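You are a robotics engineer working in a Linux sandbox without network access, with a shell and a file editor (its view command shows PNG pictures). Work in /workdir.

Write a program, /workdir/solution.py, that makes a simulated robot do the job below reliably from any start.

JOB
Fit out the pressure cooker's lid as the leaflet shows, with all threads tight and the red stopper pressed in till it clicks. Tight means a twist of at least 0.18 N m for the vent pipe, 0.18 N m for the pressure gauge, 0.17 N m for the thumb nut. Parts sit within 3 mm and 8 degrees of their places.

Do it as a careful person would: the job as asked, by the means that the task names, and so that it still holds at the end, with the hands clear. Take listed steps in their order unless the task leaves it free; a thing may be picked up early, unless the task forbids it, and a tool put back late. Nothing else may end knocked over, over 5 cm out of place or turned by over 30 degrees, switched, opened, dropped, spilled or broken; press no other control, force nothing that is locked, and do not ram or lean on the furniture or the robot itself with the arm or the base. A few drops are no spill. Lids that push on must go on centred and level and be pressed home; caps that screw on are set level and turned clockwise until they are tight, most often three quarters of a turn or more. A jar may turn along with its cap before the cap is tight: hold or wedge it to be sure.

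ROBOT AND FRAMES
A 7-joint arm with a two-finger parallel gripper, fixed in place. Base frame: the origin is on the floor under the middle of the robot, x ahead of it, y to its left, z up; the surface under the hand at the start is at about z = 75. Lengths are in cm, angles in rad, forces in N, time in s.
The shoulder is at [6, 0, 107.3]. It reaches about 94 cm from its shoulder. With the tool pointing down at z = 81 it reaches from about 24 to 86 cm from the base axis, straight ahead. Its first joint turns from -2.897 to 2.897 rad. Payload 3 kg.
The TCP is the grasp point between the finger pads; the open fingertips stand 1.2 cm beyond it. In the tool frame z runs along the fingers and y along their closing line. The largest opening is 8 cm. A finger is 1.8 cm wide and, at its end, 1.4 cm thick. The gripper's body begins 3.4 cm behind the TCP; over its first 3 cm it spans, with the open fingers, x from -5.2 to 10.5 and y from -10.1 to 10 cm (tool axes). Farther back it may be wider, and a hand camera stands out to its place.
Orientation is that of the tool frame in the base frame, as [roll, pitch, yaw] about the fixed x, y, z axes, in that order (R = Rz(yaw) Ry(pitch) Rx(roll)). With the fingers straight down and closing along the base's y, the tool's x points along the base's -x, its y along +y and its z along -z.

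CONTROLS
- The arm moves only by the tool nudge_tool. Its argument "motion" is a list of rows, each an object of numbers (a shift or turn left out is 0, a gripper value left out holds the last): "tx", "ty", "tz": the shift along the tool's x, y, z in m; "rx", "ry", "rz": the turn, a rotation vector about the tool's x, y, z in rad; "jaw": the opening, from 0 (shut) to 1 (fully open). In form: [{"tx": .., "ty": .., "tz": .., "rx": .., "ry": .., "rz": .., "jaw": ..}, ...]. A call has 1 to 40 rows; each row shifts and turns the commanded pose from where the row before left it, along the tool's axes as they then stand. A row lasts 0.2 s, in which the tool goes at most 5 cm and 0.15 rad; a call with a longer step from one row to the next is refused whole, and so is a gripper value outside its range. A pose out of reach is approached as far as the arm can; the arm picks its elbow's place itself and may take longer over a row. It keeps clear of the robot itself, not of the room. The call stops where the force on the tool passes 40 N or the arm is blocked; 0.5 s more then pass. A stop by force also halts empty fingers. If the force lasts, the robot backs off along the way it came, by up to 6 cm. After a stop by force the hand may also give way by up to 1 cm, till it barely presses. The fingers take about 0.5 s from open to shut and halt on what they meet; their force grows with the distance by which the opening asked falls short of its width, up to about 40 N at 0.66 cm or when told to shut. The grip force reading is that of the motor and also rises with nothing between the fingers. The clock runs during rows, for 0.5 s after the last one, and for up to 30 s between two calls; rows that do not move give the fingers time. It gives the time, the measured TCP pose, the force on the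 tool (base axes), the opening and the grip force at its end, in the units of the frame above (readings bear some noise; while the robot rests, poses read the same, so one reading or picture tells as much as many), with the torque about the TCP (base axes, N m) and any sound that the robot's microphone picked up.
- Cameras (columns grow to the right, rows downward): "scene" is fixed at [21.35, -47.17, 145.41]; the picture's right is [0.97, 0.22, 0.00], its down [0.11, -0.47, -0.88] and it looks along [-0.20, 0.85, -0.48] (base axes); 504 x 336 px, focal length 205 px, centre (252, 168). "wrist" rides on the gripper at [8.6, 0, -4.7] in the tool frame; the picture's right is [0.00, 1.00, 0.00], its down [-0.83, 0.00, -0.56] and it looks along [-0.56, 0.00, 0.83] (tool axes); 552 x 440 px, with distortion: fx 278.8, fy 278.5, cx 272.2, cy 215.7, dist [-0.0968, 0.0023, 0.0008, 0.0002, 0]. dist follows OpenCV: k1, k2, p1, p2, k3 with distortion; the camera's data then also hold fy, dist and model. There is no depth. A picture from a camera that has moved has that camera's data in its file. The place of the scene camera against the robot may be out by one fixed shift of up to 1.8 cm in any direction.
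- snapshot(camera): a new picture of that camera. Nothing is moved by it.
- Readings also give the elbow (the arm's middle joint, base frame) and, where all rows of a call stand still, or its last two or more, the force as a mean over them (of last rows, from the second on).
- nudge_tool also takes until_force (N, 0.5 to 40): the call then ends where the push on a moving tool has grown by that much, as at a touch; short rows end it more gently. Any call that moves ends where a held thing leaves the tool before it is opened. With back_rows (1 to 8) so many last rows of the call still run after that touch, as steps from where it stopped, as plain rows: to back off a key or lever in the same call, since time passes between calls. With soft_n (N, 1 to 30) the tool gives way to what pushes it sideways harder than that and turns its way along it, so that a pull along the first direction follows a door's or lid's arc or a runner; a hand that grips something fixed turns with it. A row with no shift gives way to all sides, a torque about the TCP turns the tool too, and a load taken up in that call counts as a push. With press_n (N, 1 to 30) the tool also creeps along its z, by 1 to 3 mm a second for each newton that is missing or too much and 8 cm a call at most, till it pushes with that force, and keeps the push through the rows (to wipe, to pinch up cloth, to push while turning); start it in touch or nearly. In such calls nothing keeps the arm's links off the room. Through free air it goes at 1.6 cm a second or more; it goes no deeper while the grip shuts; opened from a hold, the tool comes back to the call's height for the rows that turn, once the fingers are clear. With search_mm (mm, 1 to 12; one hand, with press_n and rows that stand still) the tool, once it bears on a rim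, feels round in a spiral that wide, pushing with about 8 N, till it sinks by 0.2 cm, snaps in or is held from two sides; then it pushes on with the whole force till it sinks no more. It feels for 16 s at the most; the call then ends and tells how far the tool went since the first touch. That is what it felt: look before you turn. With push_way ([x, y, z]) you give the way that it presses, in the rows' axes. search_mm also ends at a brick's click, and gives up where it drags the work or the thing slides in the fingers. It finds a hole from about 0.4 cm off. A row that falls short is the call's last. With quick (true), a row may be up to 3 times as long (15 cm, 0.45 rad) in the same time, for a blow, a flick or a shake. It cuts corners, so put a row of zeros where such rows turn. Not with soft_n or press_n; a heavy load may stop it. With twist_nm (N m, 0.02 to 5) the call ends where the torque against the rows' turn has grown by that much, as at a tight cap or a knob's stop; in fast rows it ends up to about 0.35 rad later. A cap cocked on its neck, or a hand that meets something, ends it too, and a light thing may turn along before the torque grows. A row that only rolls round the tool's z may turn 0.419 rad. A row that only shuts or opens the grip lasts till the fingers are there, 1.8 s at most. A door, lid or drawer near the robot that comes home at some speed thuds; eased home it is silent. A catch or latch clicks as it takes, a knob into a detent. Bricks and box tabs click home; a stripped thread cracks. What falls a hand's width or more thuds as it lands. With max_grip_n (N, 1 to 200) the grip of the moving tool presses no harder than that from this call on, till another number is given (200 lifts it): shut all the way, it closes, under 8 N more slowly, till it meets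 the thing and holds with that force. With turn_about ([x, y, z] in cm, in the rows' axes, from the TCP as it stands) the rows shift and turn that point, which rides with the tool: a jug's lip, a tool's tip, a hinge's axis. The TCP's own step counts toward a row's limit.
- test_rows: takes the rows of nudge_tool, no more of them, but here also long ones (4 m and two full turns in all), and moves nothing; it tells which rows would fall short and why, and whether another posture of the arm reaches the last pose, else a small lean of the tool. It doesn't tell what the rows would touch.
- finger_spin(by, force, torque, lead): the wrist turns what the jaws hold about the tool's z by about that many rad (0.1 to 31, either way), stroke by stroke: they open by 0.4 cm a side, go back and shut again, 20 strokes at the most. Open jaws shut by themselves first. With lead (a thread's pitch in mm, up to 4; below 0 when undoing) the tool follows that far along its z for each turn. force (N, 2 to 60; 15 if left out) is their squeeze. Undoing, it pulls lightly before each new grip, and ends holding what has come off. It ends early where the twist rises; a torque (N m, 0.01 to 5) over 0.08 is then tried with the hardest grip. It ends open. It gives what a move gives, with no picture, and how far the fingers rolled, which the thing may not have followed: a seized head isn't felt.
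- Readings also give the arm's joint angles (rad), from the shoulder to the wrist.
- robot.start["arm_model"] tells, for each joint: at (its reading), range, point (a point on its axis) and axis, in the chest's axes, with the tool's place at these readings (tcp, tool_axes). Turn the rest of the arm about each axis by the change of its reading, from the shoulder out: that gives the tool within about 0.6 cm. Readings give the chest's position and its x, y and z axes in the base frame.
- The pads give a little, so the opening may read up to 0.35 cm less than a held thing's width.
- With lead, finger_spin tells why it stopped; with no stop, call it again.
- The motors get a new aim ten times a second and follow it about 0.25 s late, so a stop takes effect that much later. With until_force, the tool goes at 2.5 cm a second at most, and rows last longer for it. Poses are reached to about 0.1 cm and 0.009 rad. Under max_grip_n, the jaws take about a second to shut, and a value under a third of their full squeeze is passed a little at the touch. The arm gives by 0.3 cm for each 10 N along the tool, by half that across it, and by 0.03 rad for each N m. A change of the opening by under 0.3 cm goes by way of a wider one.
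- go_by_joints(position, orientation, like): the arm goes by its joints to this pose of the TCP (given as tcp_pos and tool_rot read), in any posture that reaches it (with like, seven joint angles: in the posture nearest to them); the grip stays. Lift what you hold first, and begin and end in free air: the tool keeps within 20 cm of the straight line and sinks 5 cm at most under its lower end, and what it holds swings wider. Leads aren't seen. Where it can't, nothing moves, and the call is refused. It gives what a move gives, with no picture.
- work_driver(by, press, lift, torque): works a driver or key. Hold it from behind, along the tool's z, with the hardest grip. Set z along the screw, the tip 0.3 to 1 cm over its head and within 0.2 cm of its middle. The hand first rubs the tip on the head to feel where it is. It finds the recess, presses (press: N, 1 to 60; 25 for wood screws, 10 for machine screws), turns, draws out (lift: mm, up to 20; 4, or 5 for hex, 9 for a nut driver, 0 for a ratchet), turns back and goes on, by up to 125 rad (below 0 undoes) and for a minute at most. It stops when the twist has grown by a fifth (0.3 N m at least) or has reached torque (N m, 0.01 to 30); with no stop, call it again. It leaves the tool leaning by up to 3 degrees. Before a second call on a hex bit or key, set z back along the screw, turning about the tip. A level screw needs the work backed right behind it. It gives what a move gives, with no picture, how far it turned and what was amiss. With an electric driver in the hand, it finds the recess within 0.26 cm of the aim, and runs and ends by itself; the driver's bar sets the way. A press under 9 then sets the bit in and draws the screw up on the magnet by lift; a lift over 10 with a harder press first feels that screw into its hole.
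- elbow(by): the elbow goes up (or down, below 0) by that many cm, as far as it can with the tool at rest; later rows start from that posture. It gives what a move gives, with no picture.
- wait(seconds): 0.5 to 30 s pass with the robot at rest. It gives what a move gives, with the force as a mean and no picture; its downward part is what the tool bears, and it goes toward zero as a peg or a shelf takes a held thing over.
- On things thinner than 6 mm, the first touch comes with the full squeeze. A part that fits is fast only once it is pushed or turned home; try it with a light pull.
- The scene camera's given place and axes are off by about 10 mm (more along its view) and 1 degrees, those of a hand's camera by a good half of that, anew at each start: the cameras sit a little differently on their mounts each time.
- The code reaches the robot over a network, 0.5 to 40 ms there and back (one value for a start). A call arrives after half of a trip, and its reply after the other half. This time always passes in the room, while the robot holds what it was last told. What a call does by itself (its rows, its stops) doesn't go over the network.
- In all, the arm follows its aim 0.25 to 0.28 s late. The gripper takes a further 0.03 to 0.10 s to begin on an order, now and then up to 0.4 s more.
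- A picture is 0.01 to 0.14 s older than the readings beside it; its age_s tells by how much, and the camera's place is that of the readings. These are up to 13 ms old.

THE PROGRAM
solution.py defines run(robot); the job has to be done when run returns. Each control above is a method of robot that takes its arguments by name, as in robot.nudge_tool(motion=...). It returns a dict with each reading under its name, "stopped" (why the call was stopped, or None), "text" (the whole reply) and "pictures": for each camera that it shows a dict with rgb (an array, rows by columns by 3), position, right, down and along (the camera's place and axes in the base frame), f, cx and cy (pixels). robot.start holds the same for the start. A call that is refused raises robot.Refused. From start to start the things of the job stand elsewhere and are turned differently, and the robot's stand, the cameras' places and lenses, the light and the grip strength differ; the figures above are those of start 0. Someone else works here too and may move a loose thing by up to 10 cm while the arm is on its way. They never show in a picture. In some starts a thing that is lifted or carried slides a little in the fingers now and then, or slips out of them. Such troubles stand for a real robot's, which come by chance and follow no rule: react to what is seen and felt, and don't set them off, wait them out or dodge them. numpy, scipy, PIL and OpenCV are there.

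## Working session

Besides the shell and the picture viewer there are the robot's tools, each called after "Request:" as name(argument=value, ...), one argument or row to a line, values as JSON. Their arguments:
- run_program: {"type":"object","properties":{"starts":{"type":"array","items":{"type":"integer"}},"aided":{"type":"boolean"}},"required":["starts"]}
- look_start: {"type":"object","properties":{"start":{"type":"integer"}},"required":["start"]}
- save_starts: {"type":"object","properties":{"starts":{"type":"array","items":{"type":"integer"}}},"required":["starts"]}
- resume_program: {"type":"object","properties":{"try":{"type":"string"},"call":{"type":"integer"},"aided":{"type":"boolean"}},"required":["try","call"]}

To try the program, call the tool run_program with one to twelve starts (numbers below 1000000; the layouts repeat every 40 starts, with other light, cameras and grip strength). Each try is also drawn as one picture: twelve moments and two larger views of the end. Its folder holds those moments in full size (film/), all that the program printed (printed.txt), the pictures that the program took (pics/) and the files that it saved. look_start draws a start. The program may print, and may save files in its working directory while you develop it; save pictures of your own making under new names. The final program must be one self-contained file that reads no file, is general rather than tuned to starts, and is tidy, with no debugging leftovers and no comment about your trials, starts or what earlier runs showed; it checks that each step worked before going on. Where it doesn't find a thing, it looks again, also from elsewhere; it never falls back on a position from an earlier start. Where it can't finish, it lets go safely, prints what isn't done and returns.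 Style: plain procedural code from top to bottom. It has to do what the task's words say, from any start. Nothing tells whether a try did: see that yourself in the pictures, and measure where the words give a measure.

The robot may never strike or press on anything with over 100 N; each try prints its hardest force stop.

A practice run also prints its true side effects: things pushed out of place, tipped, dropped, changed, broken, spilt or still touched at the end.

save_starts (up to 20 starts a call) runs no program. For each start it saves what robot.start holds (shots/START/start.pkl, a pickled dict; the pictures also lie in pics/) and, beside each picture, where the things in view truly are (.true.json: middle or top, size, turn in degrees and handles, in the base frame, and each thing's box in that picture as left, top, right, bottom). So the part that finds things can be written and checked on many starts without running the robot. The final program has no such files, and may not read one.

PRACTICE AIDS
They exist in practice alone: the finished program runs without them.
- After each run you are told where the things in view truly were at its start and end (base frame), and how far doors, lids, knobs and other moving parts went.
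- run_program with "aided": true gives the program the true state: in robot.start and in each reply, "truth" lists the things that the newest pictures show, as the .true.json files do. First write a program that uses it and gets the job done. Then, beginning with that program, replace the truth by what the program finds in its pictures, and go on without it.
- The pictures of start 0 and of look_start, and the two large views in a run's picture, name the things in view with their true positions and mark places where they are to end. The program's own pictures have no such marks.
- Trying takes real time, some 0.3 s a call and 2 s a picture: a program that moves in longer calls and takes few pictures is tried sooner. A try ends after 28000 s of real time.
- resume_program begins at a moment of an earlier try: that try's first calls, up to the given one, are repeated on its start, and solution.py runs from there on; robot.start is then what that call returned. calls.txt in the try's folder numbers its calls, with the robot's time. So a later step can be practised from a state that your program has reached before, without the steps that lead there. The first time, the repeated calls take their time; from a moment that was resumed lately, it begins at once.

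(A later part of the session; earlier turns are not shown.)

```bash
cd /workdir && cat src/s50_plan.py
```

```text
# ---------------------------------------------------------------- planning

def box_points(box, gap):
    low, high = np.array(box, float)
    ticks = [np.linspace(a, b, int((b - a) / gap) + 2) for a, b in zip(low, high)]
    points = np.stack(np.meshgrid(*ticks), axis=-1).reshape(-1, 3)
    return points[np.any((points[:, :2] == low[:2]) | (points[:, :2] == high[:2]), axis=1) | (points[:, 2] == high[2])]


@functools.cache
def finger_points(opening):
    boxes = finger_boxes(opening)
    boxes[:2, 1, 2] = FINGER_TIP
    return np.vstack([box_points(box, 0.33 if i < 2 else 0.45) for i, box in enumerate(boxes)])


@functools.cache
def hand_points():
    axis = {"at": np.zeros(2), "half": np.zeros(2)}
    return np.vstack([box_points(box, 1.3) for box in HAND_BOXES] + [ring_of(axis, *ring, 44) for ring in HAND_RINGS])


def gap_under(tools, points, heights):
    """For each pose of the tool, the least height of these points of it over the map."""
    gaps = [np.zeros(0)]
    for some in np.array_split(tools, len(tools) // 400 + 1):
        places = points @ some[:, :3, :3].transpose(0, 2, 1) + some[:, None, :3, 3]
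        gaps.append((places[..., 2] - ground_at(heights, places)).min(axis=1))
    return np.concatenate(gaps)


def gap_under_arm(tools, heights):
    """The least height of the hand's body, the wrist and the forearm over the map, less what they should keep."""
    wrist, forearm, _, _ = posture(tools)
    balls = (wrist[:, None] - np.array([0, 8, 16])[:, None] * forearm[:, None])[:, :, None] + 4 * CROSS
    under_arm = (balls[..., 2] - ground_at(heights, balls)).min(axis=(1, 2))
    return np.minimum(gap_under(tools, hand_points(), heights) - 0.3, under_arm - ARM_RADIUS)


def obstacles(without=None):
    """The map of heights with all loose parts on it."""
    return heights_of([part for part in others(without) if part["seat"] is None], state["floor"])


def strain(tools):
    """A cost for each pose of the tool that grows toward the arm's limits, and is endless beyond them."""
    _, _, roll, slack = posture(tools)
    cost = 0.12 * (roll + WRIST_MIDDLE) ** 2 + 0.5 * np.maximum(2.5 - slack, 0)
    return np.where((slack > 0.3) & (tools[..., 2, 2] < -0.55), cost, np.inf)


def room_for(tools, width, opening, maps):
    """How far over each pose the fingers must stay as they open and shut, and a cost for coming close to things."""
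    fine, coarse = maps
    fingers = np.minimum(*(gap_under(tools, finger_points(span), fine) for span in (width, opening)))
    hand = gap_under_arm(tools, coarse)
    crowding = np.clip(0.15 - gap_under(tools, finger_points(opening), coarse), 0, 0.8) + 0.5 * np.clip(0.8 - hand, 0, 1)
    return np.maximum(np.maximum(FINGER_GAP - fingers, -hand), 0), crowding


def maps_of(heights):
    return widened(heights, 0.15), widened(heights, 0.75)


@functools.cache
def holds_of(name):
    """Ways to hold a part: its pose in the tool's frame, its width there, and a cost."""
    holds = []
    for height, half, width, across in PARTS[name]["grips"]:
        for lean in np.radians(np.arange(-180, 180, 7.5)):
            axes = turn([0, lean, 0]) @ DOWN @ turn([0, 0, across])
            for aside in (0, -0.35, 0.35, -0.65, 0.65) if abs(lean) > 0.2 else (0,):
                for depth in (0.25, 0.45, 0.6, 0.75, 0.9, 1.0):
                    line = [aside, 0, depth] + np.outer(np.linspace(-half, half, 21), axes[:, 2])
                    covered = 2 * half * np.mean((np.abs(line[:, 0]) < 0.85) & (np.abs(line[:, 2] - 0.18) < 1))
                    cost = max(1.2 - covered, 0) + 1.6 * aside ** 2 + 0.2 * abs(aside) + 1.2 * abs(lean) + 0.6 * depth ** 2 + 0.1 * across
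                    if covered > 0.42:
                        holds.append((pose_of(axes, [aside, 0, depth] - height * axes[:, 2]), width, cost))
    return holds


def spins_of(name):
    """The turns about its own axis that leave a part the same."""
    count = 32 if PARTS[name]["round"] else 2
    return np.array([upright(np.zeros(3), yaw) for yaw in np.arange(count) * 2 * np.pi / count])


def tidied(name, pose):
    """The same part, stood straight if it nearly is; a round one with its y axis level."""
    middle, axis = middle_of(name, pose), pose[:3, 2]
    axes = turn_between(axis, np.sign(axis[2]) * UP) @ pose[:3, :3] if abs(axis[2]) > 0.997 else pose[:3, :3]
    if PARTS[name]["round"]:
        level = unit(np.cross(UP, axes[:, 2] if abs(axis[2]) <= 0.997 else heading(bearing_of(middle))))
        axes = np.column_stack([np.cross(level, axes[:, 2]), level, axes[:, 2]])
    return pose_of(axes, middle - axes @ ball_of(SHAPES[name])[0])


def turned_over(name, pose):
    axes = pose[:3, :3] @ DOWN
    return pose_of(axes, middle_of(name, pose) - axes @ ball_of(SHAPES[name])[0])


def seat_of(part):
    return state["lid"] @ upright([*part["place"], PARTS[part["name"]]["seat"]])


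def plan_strokes(part):
    """For a threaded part: the tool's pose, in the seat's frame, from which it can roll farthest, and that angle."""
    height, _, width, _ = PARTS[part["name"]]["grips"][0]
    place, step = outof(seat_of(part), max(height + STROKE_DEPTH, FINGER_TIP + STROKE_GAP / 2) * UP), 0.05
    rolls = np.arange(0.25 - WRIST_TRAVEL, WRIST_TRAVEL - 0.25, step) - WRIST_MIDDLE
    tools = np.array([hand_down(place, bearing_of(place) - roll) for roll in rolls])
    free = (room_for(tools, width, width + STROKE_GAP, maps_of(obstacles(part)))[0] == 0) & np.isfinite(strain(tools))
    free &= np.roll(free, 3) & np.roll(free, -3)
    count = round(LONGEST_STROKE / step)
    spans = np.array([step * (np.cumprod(free[first:first + count]).sum() - 1) for first in range(len(rolls))])
    best = np.argmax(spans - 0.1 * np.abs(rolls + spans / 2 + WRIST_MIDDLE))
    debug("strokes", rolls[best], spans[best])  # DEV
    return np.linalg.inv(seat_of(part)) @ tools[best], max(spans[best], 0.5)


def plan_seat(part, held, width, maps, near=None):
    """The best pose of the tool with the part seated, how far over it the hand must stay, and the cost."""
    facts = PARTS[part["name"]]
    lean = np.arccos(np.clip(-held[2, 2], -1, 1))
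    if lean > (0.1 if facts["twist"] else 1.2 if facts["round"] else 0.5):
        return None, 0.0, np.inf
    spins = spins_of(part["name"])
    if facts["twist"]:
        spins = upright(np.zeros(3), yaw_of(rolled(part["strokes"][0], 0.1)) + np.pi)[None]
    tools = seat_of(part) @ spins @ np.linalg.inv(held)
    short, crowding = room_for(tools, width, width + STROKE_GAP, maps)
    costs = np.where(short <= facts["fall"] + facts["thread"], strain(tools) + 0.5 * crowding + 1.5 * short, np.inf)
    if near is not None:
        costs += 0.3 * Rotation.from_matrix(near[:3, :3].T @ tools[:, :3, :3]).magnitude()
    return tools[costs.argmin()], short[costs.argmin()], costs.min()


def set_downs(name, held, width):
    """Poses of the tool that put a held part on level ground at the origin, and their costs, the best first."""
    tools = np.array([pose_of(turn([0, lean, 0]) @ DOWN, np.zeros(3)) for lean in np.radians(np.arange(-50, 51, 2.5))])
    poses = tools @ held
    low = (np.vstack(pieces_of(SHAPES[name])) @ poses[:, 2, :3].T + poses[:, 2, 3]).min(axis=0)
    hand = np.minimum((finger_points(width) @ tools[:, 2, :3].T).min(axis=0) - FINGER_GAP,
                      (hand_points() @ tools[:, 2, :3].T).min(axis=0) - 0.4)
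    drop = np.maximum(low - hand + 0.02, 0)
    tools[:, :3, 3] = -poses[:, :3, 3] * [1, 1, 0] + np.outer(drop - low, UP)
    costs = 4 * np.arccos(np.clip(poses[:, 2, 2], -1, 1)) + 3 * drop
    order = [i for i in np.argsort(costs) if drop[i] < 0.5]
    return tools[order], costs[order]


def neat_grasps(name, pose):
    """Grasps with the pads flat on a part's sides: the tool's poses, the hold, its width and its cost."""
    alike = [pose, turned_over(name, pose)] if PARTS[name]["flips"] and name != "thumb nut" else [pose]
    poses = np.concatenate([same @ spins_of(name) for same in alike])
    return [(poses @ np.linalg.inv(held), held, width, cost) for held, width, cost in holds_of(name)]


def rough_grasps(name, pose):
    """Grasps from any side, good enough to fetch a part from where no neat one reaches."""
    corners, grasps = outof(pose, np.vstack(pieces_of(SHAPES[name]))), []
    bulk = outof(pose, [0, 0, PARTS[name]["grips"][0][0]])
    for yaw in np.arange(40) * np.pi / 20:
        across = heading(yaw + np.pi / 2)
        spans = (corners - bulk) @ across
        width, slant = round(np.ptp(spans), 1), abs(pose[:3, 2] @ across)
        middle = bulk + across * (spans.max() + spans.min()) / 2
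        for lean in np.radians(np.arange(-55, 56, 5)) if width < WIDEST - 0.7 else ():
            axes = turn([0, 0, yaw]) @ turn([0, lean, 0]) @ DOWN
            for aside, depth in itertools.product((0, -0.35, 0.35, -0.65, 0.65), (0.55, 0.8, 1.0)):
                tool = pose_of(axes, middle - axes @ [aside, 0, depth])
                cost = 4 * slant * np.sqrt(1 - slant ** 2) + slant + 0.5 * abs(lean) + 2 * abs(aside) + depth
                grasps.append((tool[None], np.linalg.inv(tool) @ pose, width, cost))
    return grasps


def best_grasp(part, grasps, neat):
    """Of these grasps, the best to take the part straight to its seat, or else to set it down most upright."""
    maps, with_part = maps_of(obstacles(part)), maps_of(obstacles())
    best, limit = None, np.inf
    for tools, held, width, cost in sorted(grasps, key=lambda grasp: grasp[3]):
        if cost > limit:
            break
        costs = cost + strain(tools)
        for failed in part["tried"]:
            costs += 1.5 * (np.einsum("nij,ij->n", tools[:, :3, :3], failed[:3, :3]) > 2.8)
        tools, costs = tools[costs < limit], costs[costs < limit]
        for margin, extra in ((1.4, 0), (0.8, 0.6), (2.4, 0.8)) if len(tools) else ():
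            opening = min(width + margin, WIDEST)
            short, crowding = room_for(tools, width, opening, maps)
            clear = (short == 0) & (room_for(tools, opening, opening, with_part)[0] == 0)
            totals = np.where(clear, costs + crowding + extra, np.inf)
            if totals.min() < limit:
                direct = plan_seat(part, held, width, maps)[2] if neat else np.inf
                onward = min([direct, *(REGRASP_COST + set_downs(part["name"], held, width)[1])]) if neat else 0
                if totals.min() + onward < limit:
                    limit = totals.min() + onward
                    best = {"tool": tools[totals.argmin()], "held": held, "width": width, "opening": opening,
                            "neat": neat, "direct": onward == direct}
                break
    return best


def plan_grasp(part):
    name, pose = part["name"], tidied(part["name"], part["pose"])
    return best_grasp(part, neat_grasps(name, pose), True) or best_grasp(part, rough_grasps(name, pose), False)


def strain_of_regrasp(poses):
    """For parts that will fall on their sides: how hard it would be to take them up again, leaning toward their tops."""
    tops = np.arctan2(poses[:, 1, 2], poses[:, 0, 2])
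    lying = np.array([upright(pose[:3, 3], top) for pose, top in zip(poses, tops)])
    return np.minimum(strain(lying @ pose_of(turn([0, 0.8, 0]) @ DOWN, UP)), 3)


def plan_set_down(part, held, width):
    """The pose of the tool that puts the held part down, as upright as can be, on a clear and level spot."""
    name, heights = part["name"], obstacles(part)
    maps = maps_of(heights)
    uneven = [widened(heights, reach) + widened(-heights, reach) > 0.1 for reach in (1.5, 3)]
    spots = grid_about(state["lid"][:3, 3], 50, 2)
    spots[:, 2] = ground_at(heights, spots)
    inset = np.array([cv2.pointPolygonTest(state["top"], spot[:2].tolist(), True) for spot in spots])
    spots = spots[(inset > 4) & (spots[:, 2] < state["table"] + 1) & ~ground_at(uneven[0], spots)]
    spots = spots[[abs(range_of(spot) - 55) < 19 for spot in spots]]
    places = np.array([upright(spot, yaw) for spot in spots for yaw in np.arange(16) * np.pi / 8]).reshape(-1, 4, 4)
    way = 0.015 * np.linalg.norm(places[:, :2, 3] - state["tool"][:2, 3], axis=1)
    best, limit = None, np.inf
    for tool, cost in zip(*set_downs(name, held, width)):
        if cost + 0.7 > limit:
            break
        base = outof(tool @ held, skin_of(name)[::40]) @ places[:, :3, :3].transpose(0, 2, 1) + places[:, None, :3, 3]
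        near, far = (ground_at(mask, base).mean(axis=1) for mask in uneven)
        tools = places @ tool
        costs = np.where(near == 0, cost + strain(tools) + way + 2 * far, np.inf)
        if tilt_of(tool @ held) > 0.45:
            costs += strain_of_regrasp(tools @ held)
        order = np.argsort(costs)[:min(400, np.count_nonzero(costs < limit))]
        short, crowding = room_for(tools[order], width, min(width + 1.4, WIDEST), maps)
        costs = np.where(short == 0, costs[order] + crowding, np.inf)
        if len(costs) and costs.min() < limit:
            best, limit = tools[order[costs.argmin()]], costs.min()
    return best


def lifts_for(tools, opening):
    """How far each pose of the tool must be raised to pass well over everything, with what it holds."""
    grip = state["grip"]
    heights = np.maximum(widened(obstacles(grip and grip["part"]), 1.2), state["table"] + CLUTTER)
    points = np.vstack([finger_points(round(span, 1)) for span in (opening, state["opening"])])
    if grip:
        points = np.vstack([points, outof(grip["held"], skin_of(grip["part"]["name"])[::15])])
    return np.maximum(np.maximum(1.3 - gap_under(tools, points, heights), 0.8 - gap_under_arm(tools, heights)), 0)


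def route_to(goal, opening):
    """Poses that lead to the goal through free air: those straight up, and those across and straight down."""
    line = np.array([state["aim"], *line_of(state["aim"], goal, 3.0)])
    apart = np.abs(np.subtract.outer(*[np.arange(len(line))] * 2))
    lifts = np.max(lifts_for(line, opening) - 1.6 * np.maximum(apart - 1, 0), axis=1).clip(0)
    up, down = (np.linspace(0, lift, int(np.ceil(lift / 2.5)) + 1) for lift in lifts[[0, -1]])
    return ([raised(line[0], lift) for lift in up[1:]],
            [raised(pose, lift) for pose, lift in zip(line, lifts)] + [raised(goal, lift) for lift in down[::-1]])
```

```bash
cd /workdir && cat src/s60_look.py
```

```text
# ---------------------------------------------------------------- going and looking

def travel(robot, goal, opening=None):
    """Take the tool to the goal through free air; tells whether it got there with what it holds."""
    grip = state["grip"]
    for _ in range(3):
        up, onward = route_to(goal, opening or state["opening"])
        follow(robot, up + onward, opening, len(up))
        if state["grip"] is not grip:
            return False
        raise_elbow(robot)
        if close_to(state["tool"], goal, 0.6, 0.04):
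            return True
        debug("fell short", goal[:3, 3], state["tool"][:3, 3], np.round(posture(goal)[2:], 2))  # DEV
    return False


def look_from(robot, tools):
    """Pictures from these poses of the tool, each raised as far as the things below call for."""
    views = []
    for tool, lift in zip(tools, lifts_for(np.array(tools), state["opening"] if state["grip"] else WIDEST)):
        travel(robot, raised(tool, lift), None if state["grip"] else WIDEST)
        views.append(look(robot))
    return views


def look_round(robot, place, height, count=3):
    """Pictures of a place from several sides, with the tool so far from it."""
    rolls = np.arange(-1.4, 3.1, 0.2)
    tools = np.array([hover(place, bearing_of(place) + roll, height) for roll in rolls])
    costs = 0.3 * lifts_for(tools, WIDEST) + np.minimum(strain(tools), 5)
    away = np.abs(rolls + posture(state["aim"])[2])
    rounds = [np.arange(count)[::way] * 6 + first for first in range(len(rolls) - 6 * (count - 1)) for way in (1, -1)]
    return look_from(robot, tools[min(rounds, key=lambda picks: costs[picks].sum() + 0.4 * away[picks[0]])])


def survey(robot, swing=0.0):
    """Pictures that cover the table on both sides of the lid."""
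    bearings = [(bearing_of(state["lid"][:3, 3]) + np.radians(angle + swing), distance) for angle, distance in TABLE_VIEWS]
    return look_from(robot, [aim_camera(around(bearing, distance, state["table"]), bearing, 38, np.radians(70))
                             for bearing, distance in bearings])


def views_of_lid(robot):
    middle = state["lid"][:3, 3] + 0.7 * UP
    return look_from(robot, [aim_camera(middle, bearing_of(middle) + roll, distance, np.radians(slope))
                             for roll, distance, slope in LID_VIEWS])


def measure_lid(robot, view):
    """Find the lid, and use it to learn the camera's true seat, the light's colour and the table's height."""
    ahead = bearing_of(state["tool"][:3, 3])
    for swing in (0, 0.6, -0.6, 0.2, 1.2, -1.2, -0.2):
        lid, support = spot_lid(view)
        if support > LID_SEEN:
            state["lid"] = lid
            map_floor()
            views = views_of_lid(robot)
            lid, support = calibrate(lid, views)
            debug("calibrated", support, lid[:3, 3], np.degrees(yaw_of(lid)))  # DEV
            if support > LID_SEEN:
                colours = np.vstack([laid_out(view, level_grid(lid[:3, 3], 12, 0.5))[0].reshape(-1, 3) for view in views])
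                colours = colours[(colours.min(axis=1) > 30) & (colours.max(axis=1) < 235)]
                state.update(lid=lid, table=lid[2, 3] - LID_HEIGHT, doubt=0.25, white=np.median(colours / colours[:, 1:2], axis=0))
                map_floor()
                return views
            state["mount"] = np.eye(4)
        move(robot, aim_camera(around(ahead + swing, 54, state["table"]), ahead + swing, 42, np.radians(70)))
        view = look(robot)
    return None


def find_lid_again(robot):
    """Look for a lid that is no longer where it was."""
    for _ in range(3):
        middle = state["lid"][:3, 3]
        views = look_from(robot, [aim_camera(middle, bearing_of(middle) + roll, 34, np.radians(68)) for roll in (-0.4, 0.6, 1.6)])
        lid, support = max((spot_lid(view) for view in views), key=lambda item: item[1])
        lid[2, 3] = middle[2]
        lid, _ = fit(LID_DISH, lid, views, [2, 2, 1e-3, 1e-4, 1e-4, 1e-4], (8, 6, 4, 3))
        if support > 0.3:
            state["lid"] = turn_lid(lid[:3, 3], views, fittings())
            if follow_lid(views):
                return True
    return False


def take_stock(robot, lid_views):
    """Find the boards, the leaflet and the parts."""
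    views = survey(robot)
    state["stands"] = find_stands(views)
    map_floor()
    known = [outof(state["lid"], np.vstack(pieces_of(LID_DISH)))]
    known += [outof(stand["pose"], np.vstack(pieces_of(BOARD))) for stand in state["stands"] if stand["name"] != "leaflet"]
    for part in sorted(state["parts"], key=lambda part: list(PARTS).index(part["name"])):
        part["pose"], worth = find_part(part, lid_views + views, state["lid"][:3, 3], 62)
        debug("found", part["name"], worth, part["pose"] is not None and middle_of(part["name"], part["pose"]))  # DEV
        if worth > SURE:
            known.append(part["pose"][None, :3, 3])
    state["top"] = cv2.convexHull(np.vstack(known)[:, :2].astype(np.float32))


def right_way_round(nut, pose, views):
    """A nut's pose with the countersunk face as its foot; on its side, where that does not show, as it lay before."""
    if abs(pose[2, 2]) < 0.6:
        return pose if pose[:3, 2] @ nut["pose"][:3, 2] > 0 else turned_over(nut["name"], pose)
    pose = pose if pose[2, 2] > 0 else turned_over(nut["name"], pose)
    plain, sunk = (fit([hole(radius, 1.4)], pose, views, [0.03, 0.03, 0.01, 1e-3, 1e-3, 1e-3], (2, 2))[1]
                   for radius in (NUT_BORE, NUT_COUNTERSINK))
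    debug("nut face", plain, sunk)  # DEV
    return pose if plain > sunk else turned_over(nut["name"], pose)


def locate(robot, part):
    """Measure a part's pose from close by; where it is gone, search round there and then the whole table."""
    on_guide = part["pose"] is not None and np.hypot(*into(seat_of(part), part["pose"][:3, 3])[:2]) < 0.6
    if on_guide and inspect(robot, part) is not None:
        return True
    name, swings, bar, rejected = part["name"], [0, 9, -9], FOUND, []
    for _ in range(10):
        if part["pose"] is None:
            if not swings:
                break
            views, bar = survey(robot, swings.pop(0)), bar - 0.03
            state["stands"] = find_stands(views)
            map_floor()
            rejected = [(place, worth) for place, worth in rejected if worth < bar]
            part["pose"], worth = find_part(part, views, state["lid"][:3, 3], 62, [place for place, _ in rejected])
            debug("surveyed for", name, worth)  # DEV
            if part["pose"] is None:
                continue
        place = middle_of(name, part["pose"])
        place[2] = min(place[2], ground_at(state["floor"], place) + ball_of(SHAPES[name])[0][2] + 0.3)
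        views = look_round(robot, place, 9.5 if PARTS[name]["round"] else 12)
        pose, worth = recognise(name, place, 2.0, views)
        debug("close", name, worth, middle_of(name, pose), np.degrees(tilt_of(pose)))  # DEV
        if worth > bar and not taken(part, pose):
            part["pose"] = right_way_round(part, pose, views) if name == "thumb nut" else pose
            return True
        rejected.append((place, 0.0 if taken(part, pose) else worth))
        wider = look_from(robot, [aim_camera(place, bearing_of(place) + roll, 30, np.radians(68)) for roll in (1.6, 0.6, -0.4)])
        part["pose"], worth = find_part(part, wider + views, place, 24, [place for place, _ in rejected])
        debug("nearby", name, worth)  # DEV
        if worth < bar:
            part["pose"] = None
    return False


def held_as_seen(grip, view):
    """The held part's pose in the tool's frame, put right where the view shows that it has slid."""
    name, tool = grip["part"]["name"], view["tool"]
    view = {key: value for key, value in view.items() if key not in ("held", "free")}
    kept, support = fit(SHAPES[name], tool @ grip["held"], [view], [0.02, 0.02, 0.02, 1e-3, 1e-3, 1e-3], (3, 2), axes=tool[:3, :3])
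    slides = [pose_of(turn([0, lean, 0]), [aside, 0, along])
              for lean, aside, along in itertools.product((0, -0.25, 0.25), (0, -0.3, 0.3), (0, 0.35, 0.7))]
    fits = [fit(SHAPES[name], tool @ slide @ grip["held"], [view], [0.3, 0.02, 0.3, 1e-3, 0.2, 1e-3], (6, 4, 3, 2, 2),
                axes=tool[:3, :3]) for slide in slides]
    slid, better = max(((pose, worth - 0.25 * np.linalg.norm(middle_of(name, pose) - middle_of(name, kept))) for pose, worth in fits),
                       key=lambda item: item[1])
    _d = np.linalg.inv(tool) @ slid  # DEV
    debug("held", name, support, better, _d[:3, 3] - grip["held"][:3, 3], np.degrees(cv2.Rodrigues(_d[:3, :3] @ grip["held"][:3, :3].T)[0].ravel()))  # DEV
    return np.linalg.inv(tool) @ slid if better > support + 0.08 else grip["held"]


def seated(offset):
    return offset is not None and np.hypot(*offset[:2, 3]) < 0.27 and abs(offset[2, 3]) < 0.25 and tilt_of(offset) < 0.12


def offset_on_seat(part, views):
    """A part's pose in its seat's frame, or None if the views do not show it there."""
    name, facts, seat = part["name"], PARTS[part["name"]], seat_of(part)
    behind = [(LID_DISH + fittings(part), state["lid"])]
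    pose, support = max((fit(SHAPES[name], raised(seat, height), views, [0.3, 0.3, 0.5, 0.1, 0.1, 0.05], (5, 4, 3, 2, 2), behind)
                         for height in np.arange(0, facts["mouth"] - facts["seat"] + 0.2, 0.3)), key=lambda item: item[1])
    offset = np.linalg.inv(seat) @ pose
    debug("inspect", name, support, offset[:3, 3], np.degrees(tilt_of(offset)), np.degrees(yaw_of(offset)))  # DEV
    return offset if support > FOUND and np.hypot(*offset[:2, 3]) < 0.5 else None


def inspect(robot, part):
    """Look for a part on its seat, twice if it does not seem home; gives its pose in the seat's frame, or None."""
    name, offset = part["name"], None
    for count, height in ((2, 8), (4, 7)):
        views = look_round(robot, middle_of(name, seat_of(part)), height if PARTS[name]["round"] else height + 3, count)
        if follow_lid(views, [(SHAPES[name], seat_of(part))]) or find_lid_again(robot):
            offset = offset_on_seat(part, views)
        part["pose"] = seat_of(part) if offset is None else seat_of(part) @ offset
        if seated(offset):
            break
    return offset
```

```bash
cd /workdir && cat src/s70_work.py; cat tools/logger.py
```

```text
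# ---------------------------------------------------------------- handling the parts

def let_go(robot, margin=STROKE_GAP):
    """Open the fingers a little and draw them up."""
    grip, state["grip"] = state["grip"], None
    if grip:
        grip["part"]["pose"] = state["tool"] @ grip["held"]
        set_jaws(robot, grip["width"] + margin)
        move(robot, raised(state["aim"], 3), 0.5, until_force=6)


def pick_up(robot, part):
    """Grasp a part that has just been measured and lift it clear; tells whether it is in the hand."""
    grasp = plan_grasp(part)
    debug("grasp", grasp and (grasp["neat"], bool(grasp["direct"]), outof(grasp["held"], [0, 0, PARTS[part["name"]]["grips"][0][0]]), round(180 - np.degrees(tilt_of(grasp["held"]))), round(180 - np.degrees(tilt_of(grasp["tool"]))), round(grasp["opening"], 2), np.round(posture(grasp["tool"])[2:], 2)))  # DEV
    if grasp is None:
        return False
    tool = grasp["tool"]
    measured_twice = any(close_to(tool, earlier, 1.2, np.pi) for earlier in part["tried"])
    part["tried"].append(tool)
    if not travel(robot, raised(tool, 3.5), grasp["opening"]):
        return False
    # A part that does not show from here has been moved, or is only hidden if it was found in the same place again.
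    support = fit(SHAPES[part["name"]], part["pose"], [look(robot)], [0.1, 0.1, 0.1, 0.03, 0.03, 0.03], (3, 2))[1]
    debug("still there", support)  # DEV
    if support < 0.3 and not measured_twice:
        return False
    move(robot, tool, 0.35, until_force=4)
    if close_to(state["tool"], tool, 0.35, 0.04):
        set_jaws(robot, 0, max_grip_n=GRIP_FORCE)
        slip = (np.linalg.inv(state["tool"]) @ tool @ grasp["held"] - grasp["held"])[:3, 3]
        debug("gripped", state["opening"], grasp["width"], slip)  # DEV
        neat = grasp["neat"] and abs(state["opening"] + 0.12 - grasp["width"]) < 0.33
        if state["opening"] > 0.5:
            state["grip"] = {"part": part, "held": pose_of(grasp["held"][:3, :3], grasp["held"][:3, 3] + slip * [1, 0, 1]),
                             "width": grasp["width"] if neat else round(state["opening"], 1), "direct": neat and grasp["direct"]}
            if neat or not grasp["neat"]:
                reply = move(robot, raised(state["aim"], 2.5), 0.5, until_force=8)
                if not reply["stopped"] and reply["contact_force"][2] > -3.5 and state["grip"]:
                    part["tried"].pop()
                    return True
                if state["grip"]:
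                    move(robot, tool, 0.3, until_force=4)
            debug("lift failed", state["tool"][:3, 3] - tool[:3, 3], state["opening"])  # DEV
            let_go(robot, grasp["opening"] - state["opening"])
            return False
        set_jaws(robot, grasp["opening"])
    debug("pick failed", state["tool"][:3, 3] - tool[:3, 3], state["opening"])  # DEV
    move(robot, raised(state["aim"], 3), 0.5, until_force=6)
    return False


def set_down(robot):
    """Put the held part on a clear spot, as upright as can be, to take it up anew."""
    grip = state["grip"]
    tool = plan_set_down(grip["part"], grip["held"], grip["width"])
    debug("set down", tool is not None and (tool[:3, 3], round(np.degrees(tilt_of(tool @ grip["held"]))), round(180 - np.degrees(tilt_of(tool))), np.round(posture(tool)[2:], 2)))  # DEV
    if tool is None or not travel(robot, raised(tool, 2.5)):
        below = outof(state["aim"] @ grip["held"], skin_of(grip["part"]["name"]))
        tool = raised(state["aim"], -np.min(below[:, 2] - ground_at(obstacles(grip["part"]), below)))
    if state["grip"]:
        move(robot, raised(tool, -0.1), 0.2, until_force=3)
        debug("put at", state["tool"][:3, 3] - tool[:3, 3])  # DEV
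        let_go(robot, 1.4)


def line_up(robot, part):
    """Hold the part over its seat by what the camera shows of both; gives the tool's pose there and how far to stay over it."""
    grip, facts, tool = state["grip"], PARTS[part["name"]], None
    for _ in range(5):
        better, short, cost = plan_seat(part, grip["held"], grip["width"], maps_of(obstacles(part)), tool)
        if np.isinf(cost) or not grip["direct"]:
            return None
        if tool is not None and close_to(better, tool, 0.4, 0.05):
            debug("lined up", better[:3, 3] - tool[:3, 3], short)  # DEV
            return better, short
        tool = better
        if not travel(robot, raised(tool, facts["mouth"] - facts["seat"] + 2.2)):
            return None
        view = look(robot)
        grip["held"] = held_as_seen(grip, view)
        if not follow_lid([view]):
            if not find_lid_again(robot) or not state["grip"]:
                return None
            tool = None
    return None


def feel_for_hole(robot):
    down = state["aim"][:3, :3].T @ -UP
    act(robot, "nudge_tool", motion=[{}] * 4, press_n=3, search_mm=3, push_way=down.tolist())
    state["aim"] = state["tool"]
    check_grip(robot)


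def slide_home(robot, part, tool, short):
    """Lower the held part along its guide, down to its seat or its thread; tells whether it went in."""
    facts = PARTS[part["name"]]
    entry, lowest = facts["mouth"] - facts["seat"], max(short, facts["thread"])
    firm = CLICK_FORCE if part["name"] == "stopper" else 7
    move(robot, raised(tool, entry + 0.5), 0.5, until_force=3)
    for attempt, (step, force) in enumerate([(0.15, 4), (0.07, 7), (0.07, firm), (0.07, firm)]):
        if state["grip"]:
            goal = raised(state["aim"], tool[2, 3] + (short or -0.03 * force) - state["aim"][2, 3])
            move(robot, goal, step, until_force=force, soft_n=1)
            state["aim"] = state["tool"]
        height = state["tool"][2, 3] - tool[2, 3]
        debug("slid to", height, state["tool"][:2, 3] - tool[:2, 3])  # DEV
        if height < lowest + 0.22 or not state["grip"]:
            break
        if height > entry - 0.4 and attempt in (1, 2):
            feel_for_hole(robot)
            debug("felt", state["tool"][:3, 3] - tool[:3, 3])  # DEV
    if state["grip"] and part["name"] == "thumb nut" and height < facts["thread"] - 0.35:
        # It has slid past its thread, so it is upside down.
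        state["grip"].update(held=turned_over(part["name"], state["grip"]["held"]), direct=False)
        return False
    return bool(state["grip"]) and height < max(entry - 0.4, lowest + 0.22)


def start_thread(robot, part):
    """Give the held part its first turn, pressing it lightly on its thread."""
    axis, part["turned"] = upright((state["aim"] @ state["grip"]["held"])[:3, 3]), 0.0
    angles = np.arange(0, min(part["strokes"][1] - 0.2, 1.2), 0.12)
    follow(robot, [axis @ upright(-0.1 * UP, -angle) @ np.linalg.inv(axis) @ state["aim"] for angle in angles], twist_nm=0.15)


def insert(robot, part):
    """Bring the held part onto its seat or its thread and let go; tells whether it got that far."""
    for _ in range(3):
        found = state["grip"] and line_up(robot, part)
        if not found:
            return False
        if slide_home(robot, part, *found):
            if PARTS[part["name"]]["twist"]:
                start_thread(robot, part)
            let_go(robot)
            return True
    return False


def roll_back(robot, start, width):
    """Open the fingers and return to the start of the stroke; tells whether they had still been on the part."""
    on_part = abs(state["opening"] + 0.1 - width) < 0.4
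    follow(robot, [state["aim"], rolled(state["aim"], yaw_of(state["aim"]) - yaw_of(start)), start], width + STROKE_GAP)
    trim_aim()
    return on_part


def stroke(robot, span, width, twist):
    """Grip the part and turn it through the span; tells whether that twist stopped it."""
    # The fingers slip on a narrow part before its thread can strip; a wide one is turned slowly and held lightly.
    rows = int(span / (0.4 if width < 3 else 0.15)) + 1
    pressed = raised(state["aim"], -0.04 - 0.02 * span)
    poses = [state["aim"]] + [rolled(pressed, angle) for angle in np.linspace(0, span, rows + 1)]
    reply = follow(robot, poses, 0, twist_nm=twist, max_grip_n=90 / width)
    debug("stroke", twist, state["tool"][:3, 3] - pressed[:3, 3], reply["contact_force"], reply["moment"][2], reply["opening"], bool(reply["stopped"]))  # DEV
    return bool(reply["stopped"])


def twist_borne(robot, span, width, enough):
    """Turn the gripped part in small steps, till it bears enough twist over several of them; gives the most that it bore."""
    set_jaws(robot, 0, max_grip_n=HARDEST_GRIP)
    start, angle, twists, most = state["aim"], 0.0, [0.0] * 3, 0.0
    while most < enough and angle < min(span - 0.1, 1.4 if max(twists) > SEATING_TWIST else 0.8):
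        angle += 0.04 if max(twists[-2:]) > SEATING_TWIST else 0.1
        reply = follow(robot, [rolled(start, angle)])
        if abs(reply["opening"] + 0.1 - width) > 0.4 or np.hypot(*reply["contact_force"][:2]) > 12:
            break
        twists.append(reply["moment"][2])
        most = max(most, min(np.mean(twists[-4:]), np.median(twists[-4:])))
    debug("twists", np.array(twists[3:]), most)  # DEV
    return most


def screw_tight(robot, part):
    """Run a part down its thread, stroke by stroke, and tighten it; tells whether it bore the twist."""
    facts, (start, span) = PARTS[part["name"]], part["strokes"]
    start, width, enough = seat_of(part) @ start, facts["grips"][0][2], facts["twist"] + TWIST_MARGIN
    middle = rolled(start, min(span / 2, 0.7))
    if not travel(robot, raised(middle, 3), width + STROKE_GAP):
        return False
    on_part, borne, turned, slips = not move(robot, middle, 0.4, until_force=4)["stopped"], 0.0, 0.0, 0
    if on_part:
        roll_back(robot, start, width)
    while on_part and borne < enough and turned < MOST_TURN and slips < 2:
        stopped = stroke(robot, span, width, 0.13)
        on_part, turned = roll_back(robot, start, width), turned + span
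        if stopped and on_part:
            twist = twist_borne(robot, span, width, enough)
            on_part, borne = roll_back(robot, start, width), max(borne, twist)
            # Where a weak grip slips first, each further stroke still takes the thread on a little.
            if SEATING_TWIST < twist < enough:
                slips += 1
                for _ in range(round(6 / span)):
                    if on_part:
                        stroke(robot, span, width, 0.3)
                        on_part = roll_back(robot, start, width)
    move(robot, raised(state["aim"], 3), 0.5, until_force=6)
    part["turned"] += turned
    return borne > facts["twist"]


def press_home(robot, part):
    """Press on the top of a part with the shut fingers; tells whether it bore more than the force of a click."""
    top = np.vstack(pieces_of(SHAPES[part["name"]]))[:, 2].max()
    tools = seat_of(part) @ spins_of(part["name"]) @ pose_of(DOWN, (top + FINGER_TIP) * UP)
    short, crowding = room_for(tools, 0, 0, maps_of(obstacles(part)))
    tool = tools[np.argmin(strain(tools) + 10 * short + crowding)]
    if not travel(robot, raised(tool, part["pose"][2, 3] - seat_of(part)[2, 3] + 0.8), 0.01):
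        return False
    stopped = move(robot, raised(tool, -1.2), 0.09, until_force=CLICK_FORCE + 8)["stopped"]
    debug("pressed", state["tool"][:3, 3] - tool[:3, 3], state["heard"])  # DEV
    move(robot, raised(state["aim"], 3), 1)
    return bool(stopped)


def clicked():
    return "snap" in state["heard"] or "click" in state["heard"]


def caught(part):
    """Whether a part is already held by its thread or its catch, so that lifting it would lift the lid."""
    facts, offset = PARTS[part["name"]], np.linalg.inv(seat_of(part)) @ part["pose"]
    if np.hypot(*offset[:2, 3]) > 0.4 or tilt_of(offset) > 0.2:
        return False
    if facts["twist"]:
        return offset[2, 3] < facts["thread"] + (0.2 if part["turned"] < MOST_TURN else -0.2)
    return part["name"] == "stopper" and offset[2, 3] < 0.3


def make_fast(robot, part):
    """Screw or press home a part that stands on its guide; tells whether it is then seen on its seat and is fast."""
    threaded, snaps = bool(PARTS[part["name"]]["twist"]), part["name"] == "stopper"
    fast = screw_tight(robot, part) if threaded else clicked() or not snaps
    offset = inspect(robot, part)
    for _ in range(2 if threaded or snaps else 0):
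        if fast and seated(offset) or offset is None or tilt_of(offset) > 0.2 or part["turned"] > MOST_TURN:
            break
        fast = screw_tight(robot, part) if threaded else press_home(robot, part) or clicked()
        offset = inspect(robot, part)
    if fast and seated(offset):
        part["seat"] = upright(offset[:3, 3] + [*part["place"], PARTS[part["name"]]["seat"]])
        map_floor()
    return part["seat"] is not None


def fit_part(robot, part):
    """One step of the leaflet; tells whether the part ends fast on its seat."""
    if PARTS[part["name"]]["twist"]:
        part["strokes"] = plan_strokes(part)
    for _ in range(12):
        checkpoint(part)  # DEV
        state["heard"] = ""
        if not locate(robot, part):
            break
        if caught(part):
            if make_fast(robot, part) or part["turned"] > MOST_TURN:
                break
        elif pick_up(robot, part):
            if insert(robot, part):
                if make_fast(robot, part):
                    break
            elif state["grip"]:
                set_down(robot)
    return part["seat"] is not None


def all_in_place(robot):
    """Look the finished lid over; parts that are no longer on their seats count as not fitted."""
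    views = views_of_lid(robot)
    if not follow_lid(views) and find_lid_again(robot):
        views = views_of_lid(robot)
    for part in state["parts"]:
        covered = part["name"] in ("washer", "heat shield", "vent pipe")
        if not covered and not seated(offset_on_seat(part, views)) and not seated(inspect(robot, part)):
            part["seat"] = None
            map_floor()
    return all(part["seat"] is not None for part in state["parts"])


def find_things(robot):
    """Find the lid and then all else on the table; tells whether the lid was found."""
    lid_views = measure_lid(robot, view_of(robot.start["pictures"]["wrist"], state["opening"]))
    if lid_views is not None:
        take_stock(robot, lid_views)
    return lid_views is not None


def run(robot):
    note(robot.start)
    state["aim"] = state["tool"]
    state["shoulder"] = np.add(robot.start["chest position"], robot.start["arm_model"]["point"][0])
    state["parts"] = [{"name": name, "place": place, "pose": None, "seat": None, "tried": [], "turned": 0.0}
                      for name, place in LEAFLET_STEPS]
    if not find_things(robot):
        print("Not done: the lid was not found, so no part is fitted.")
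        return
    for _ in range(3):
        if not all(part["seat"] is not None or fit_part(robot, part) for part in state["parts"]) or all_in_place(robot):
            break
    travel(robot, hand_down(state["lid"][:3, 3] + 22 * UP, bearing_of(state["lid"][:3, 3])), WIDEST)
    missing = [part["name"] for part in state["parts"] if part["seat"] is None]
    if missing:
        print("Not done: these parts are not seated and fast: " + ", ".join(missing) + ".")
    else:
        print("Done: all parts are seated, the threads are tight and the stopper is home.")


import json as _json, time as _time
class _Log:
    def __init__(self, robot):
        self.r = robot; self.start = robot.start; self.Refused = robot.Refused; self.n = 0; self.clock = 0; self.t0 = _time.time()
        self.f = open("log.jsonl", "w"); self.truth = robot.start.get("truth")
        self.f.write(_json.dumps(dict(n=0, call="start", text=robot.start["text"], truth=self.truth, arm=robot.start.get("arm_model"))) + "\n")
    def __getattr__(self, name):
        def call(**kw):
            r = getattr(self.r, name)(**kw); self.n += 1; self.clock = r.get('clock', self.clock)
            if "truth" in r: self.truth = r["truth"]
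            if "heard" in r["text"]: print("HEARD", [l for l in r["text"].split("\n") if "heard" in l])
            if r.get("stopped") and not any(w in r["stopped"] for w in ("by as much as was asked", "torque grew by the amount", "it sank and bears")): print("STOP", r["stopped"][:150])
            a = {k: (len(v) if k == "motion" else v) for k, v in kw.items()}
            self.f.write(_json.dumps(dict(n=self.n, call=name, args=a, t=round(_time.time() - self.t0, 1), cpu=round(_time.process_time(), 1), text=r["text"], tag=state.get("tag"), opening=state.get("opening"),
                truth=r.get("truth") if name == "snapshot" else None, mount=state["mount"].tolist() if name == "snapshot" else None), default=lambda o: np.asarray(o).tolist()) + "\n"); self.f.flush()
            return r
        return call
import pickle as _pickle, base64 as _b64, zlib as _zlib
_RESUME = None
def debug(*a):
    print(*[np.round(x, 2) if isinstance(x, (float, np.floating)) else x for x in a])
def checkpoint(part):
    state["tag"] = part["name"]; print("=====", part["name"], "t", round(_time.time() - _L.t0), "clock", _L.clock)
    _pickle.dump({k: v for k, v in state.items() if k != "floor"}, open("state_%04d.pkl" % _L.n, "wb"))
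_find_things = find_things
def find_things(robot):
    if _RESUME is None: return _find_things(robot)
    now = {k: state[k] for k in ("tool", "opening", "elbow")}
    state.update(_pickle.loads(_zlib.decompress(_b64.b64decode(_RESUME)))); state.update(now)
    if not close_to(state["aim"], state["tool"], 0.3, 0.02): state["aim"] = state["tool"]
    for part in state["parts"]: part.setdefault("tried", []); part.setdefault("turned", 0.0)
    map_floor(); return True
_run = run
_out = open("notes.txt", "w")
def print(*a, **k):
    _out.write("[%d] " % _L.n + " ".join(str(x) for x in a) + "\n"); _out.flush()
def run(robot):
    global _L
    np.set_printoptions(precision=2, suppress=True, linewidth=200)
    _L = _Log(robot)
    try:
        _run(_L); print('END t', round(_time.time() - _L.t0), 'cpu', round(_time.process_time()), 'clock', _L.clock, 'rss', __import__('resource').getrusage(0).ru_maxrss // 1024, __import__('os').uname()[1])
    except Exception:
        import traceback; print(traceback.format_exc()); raise
```

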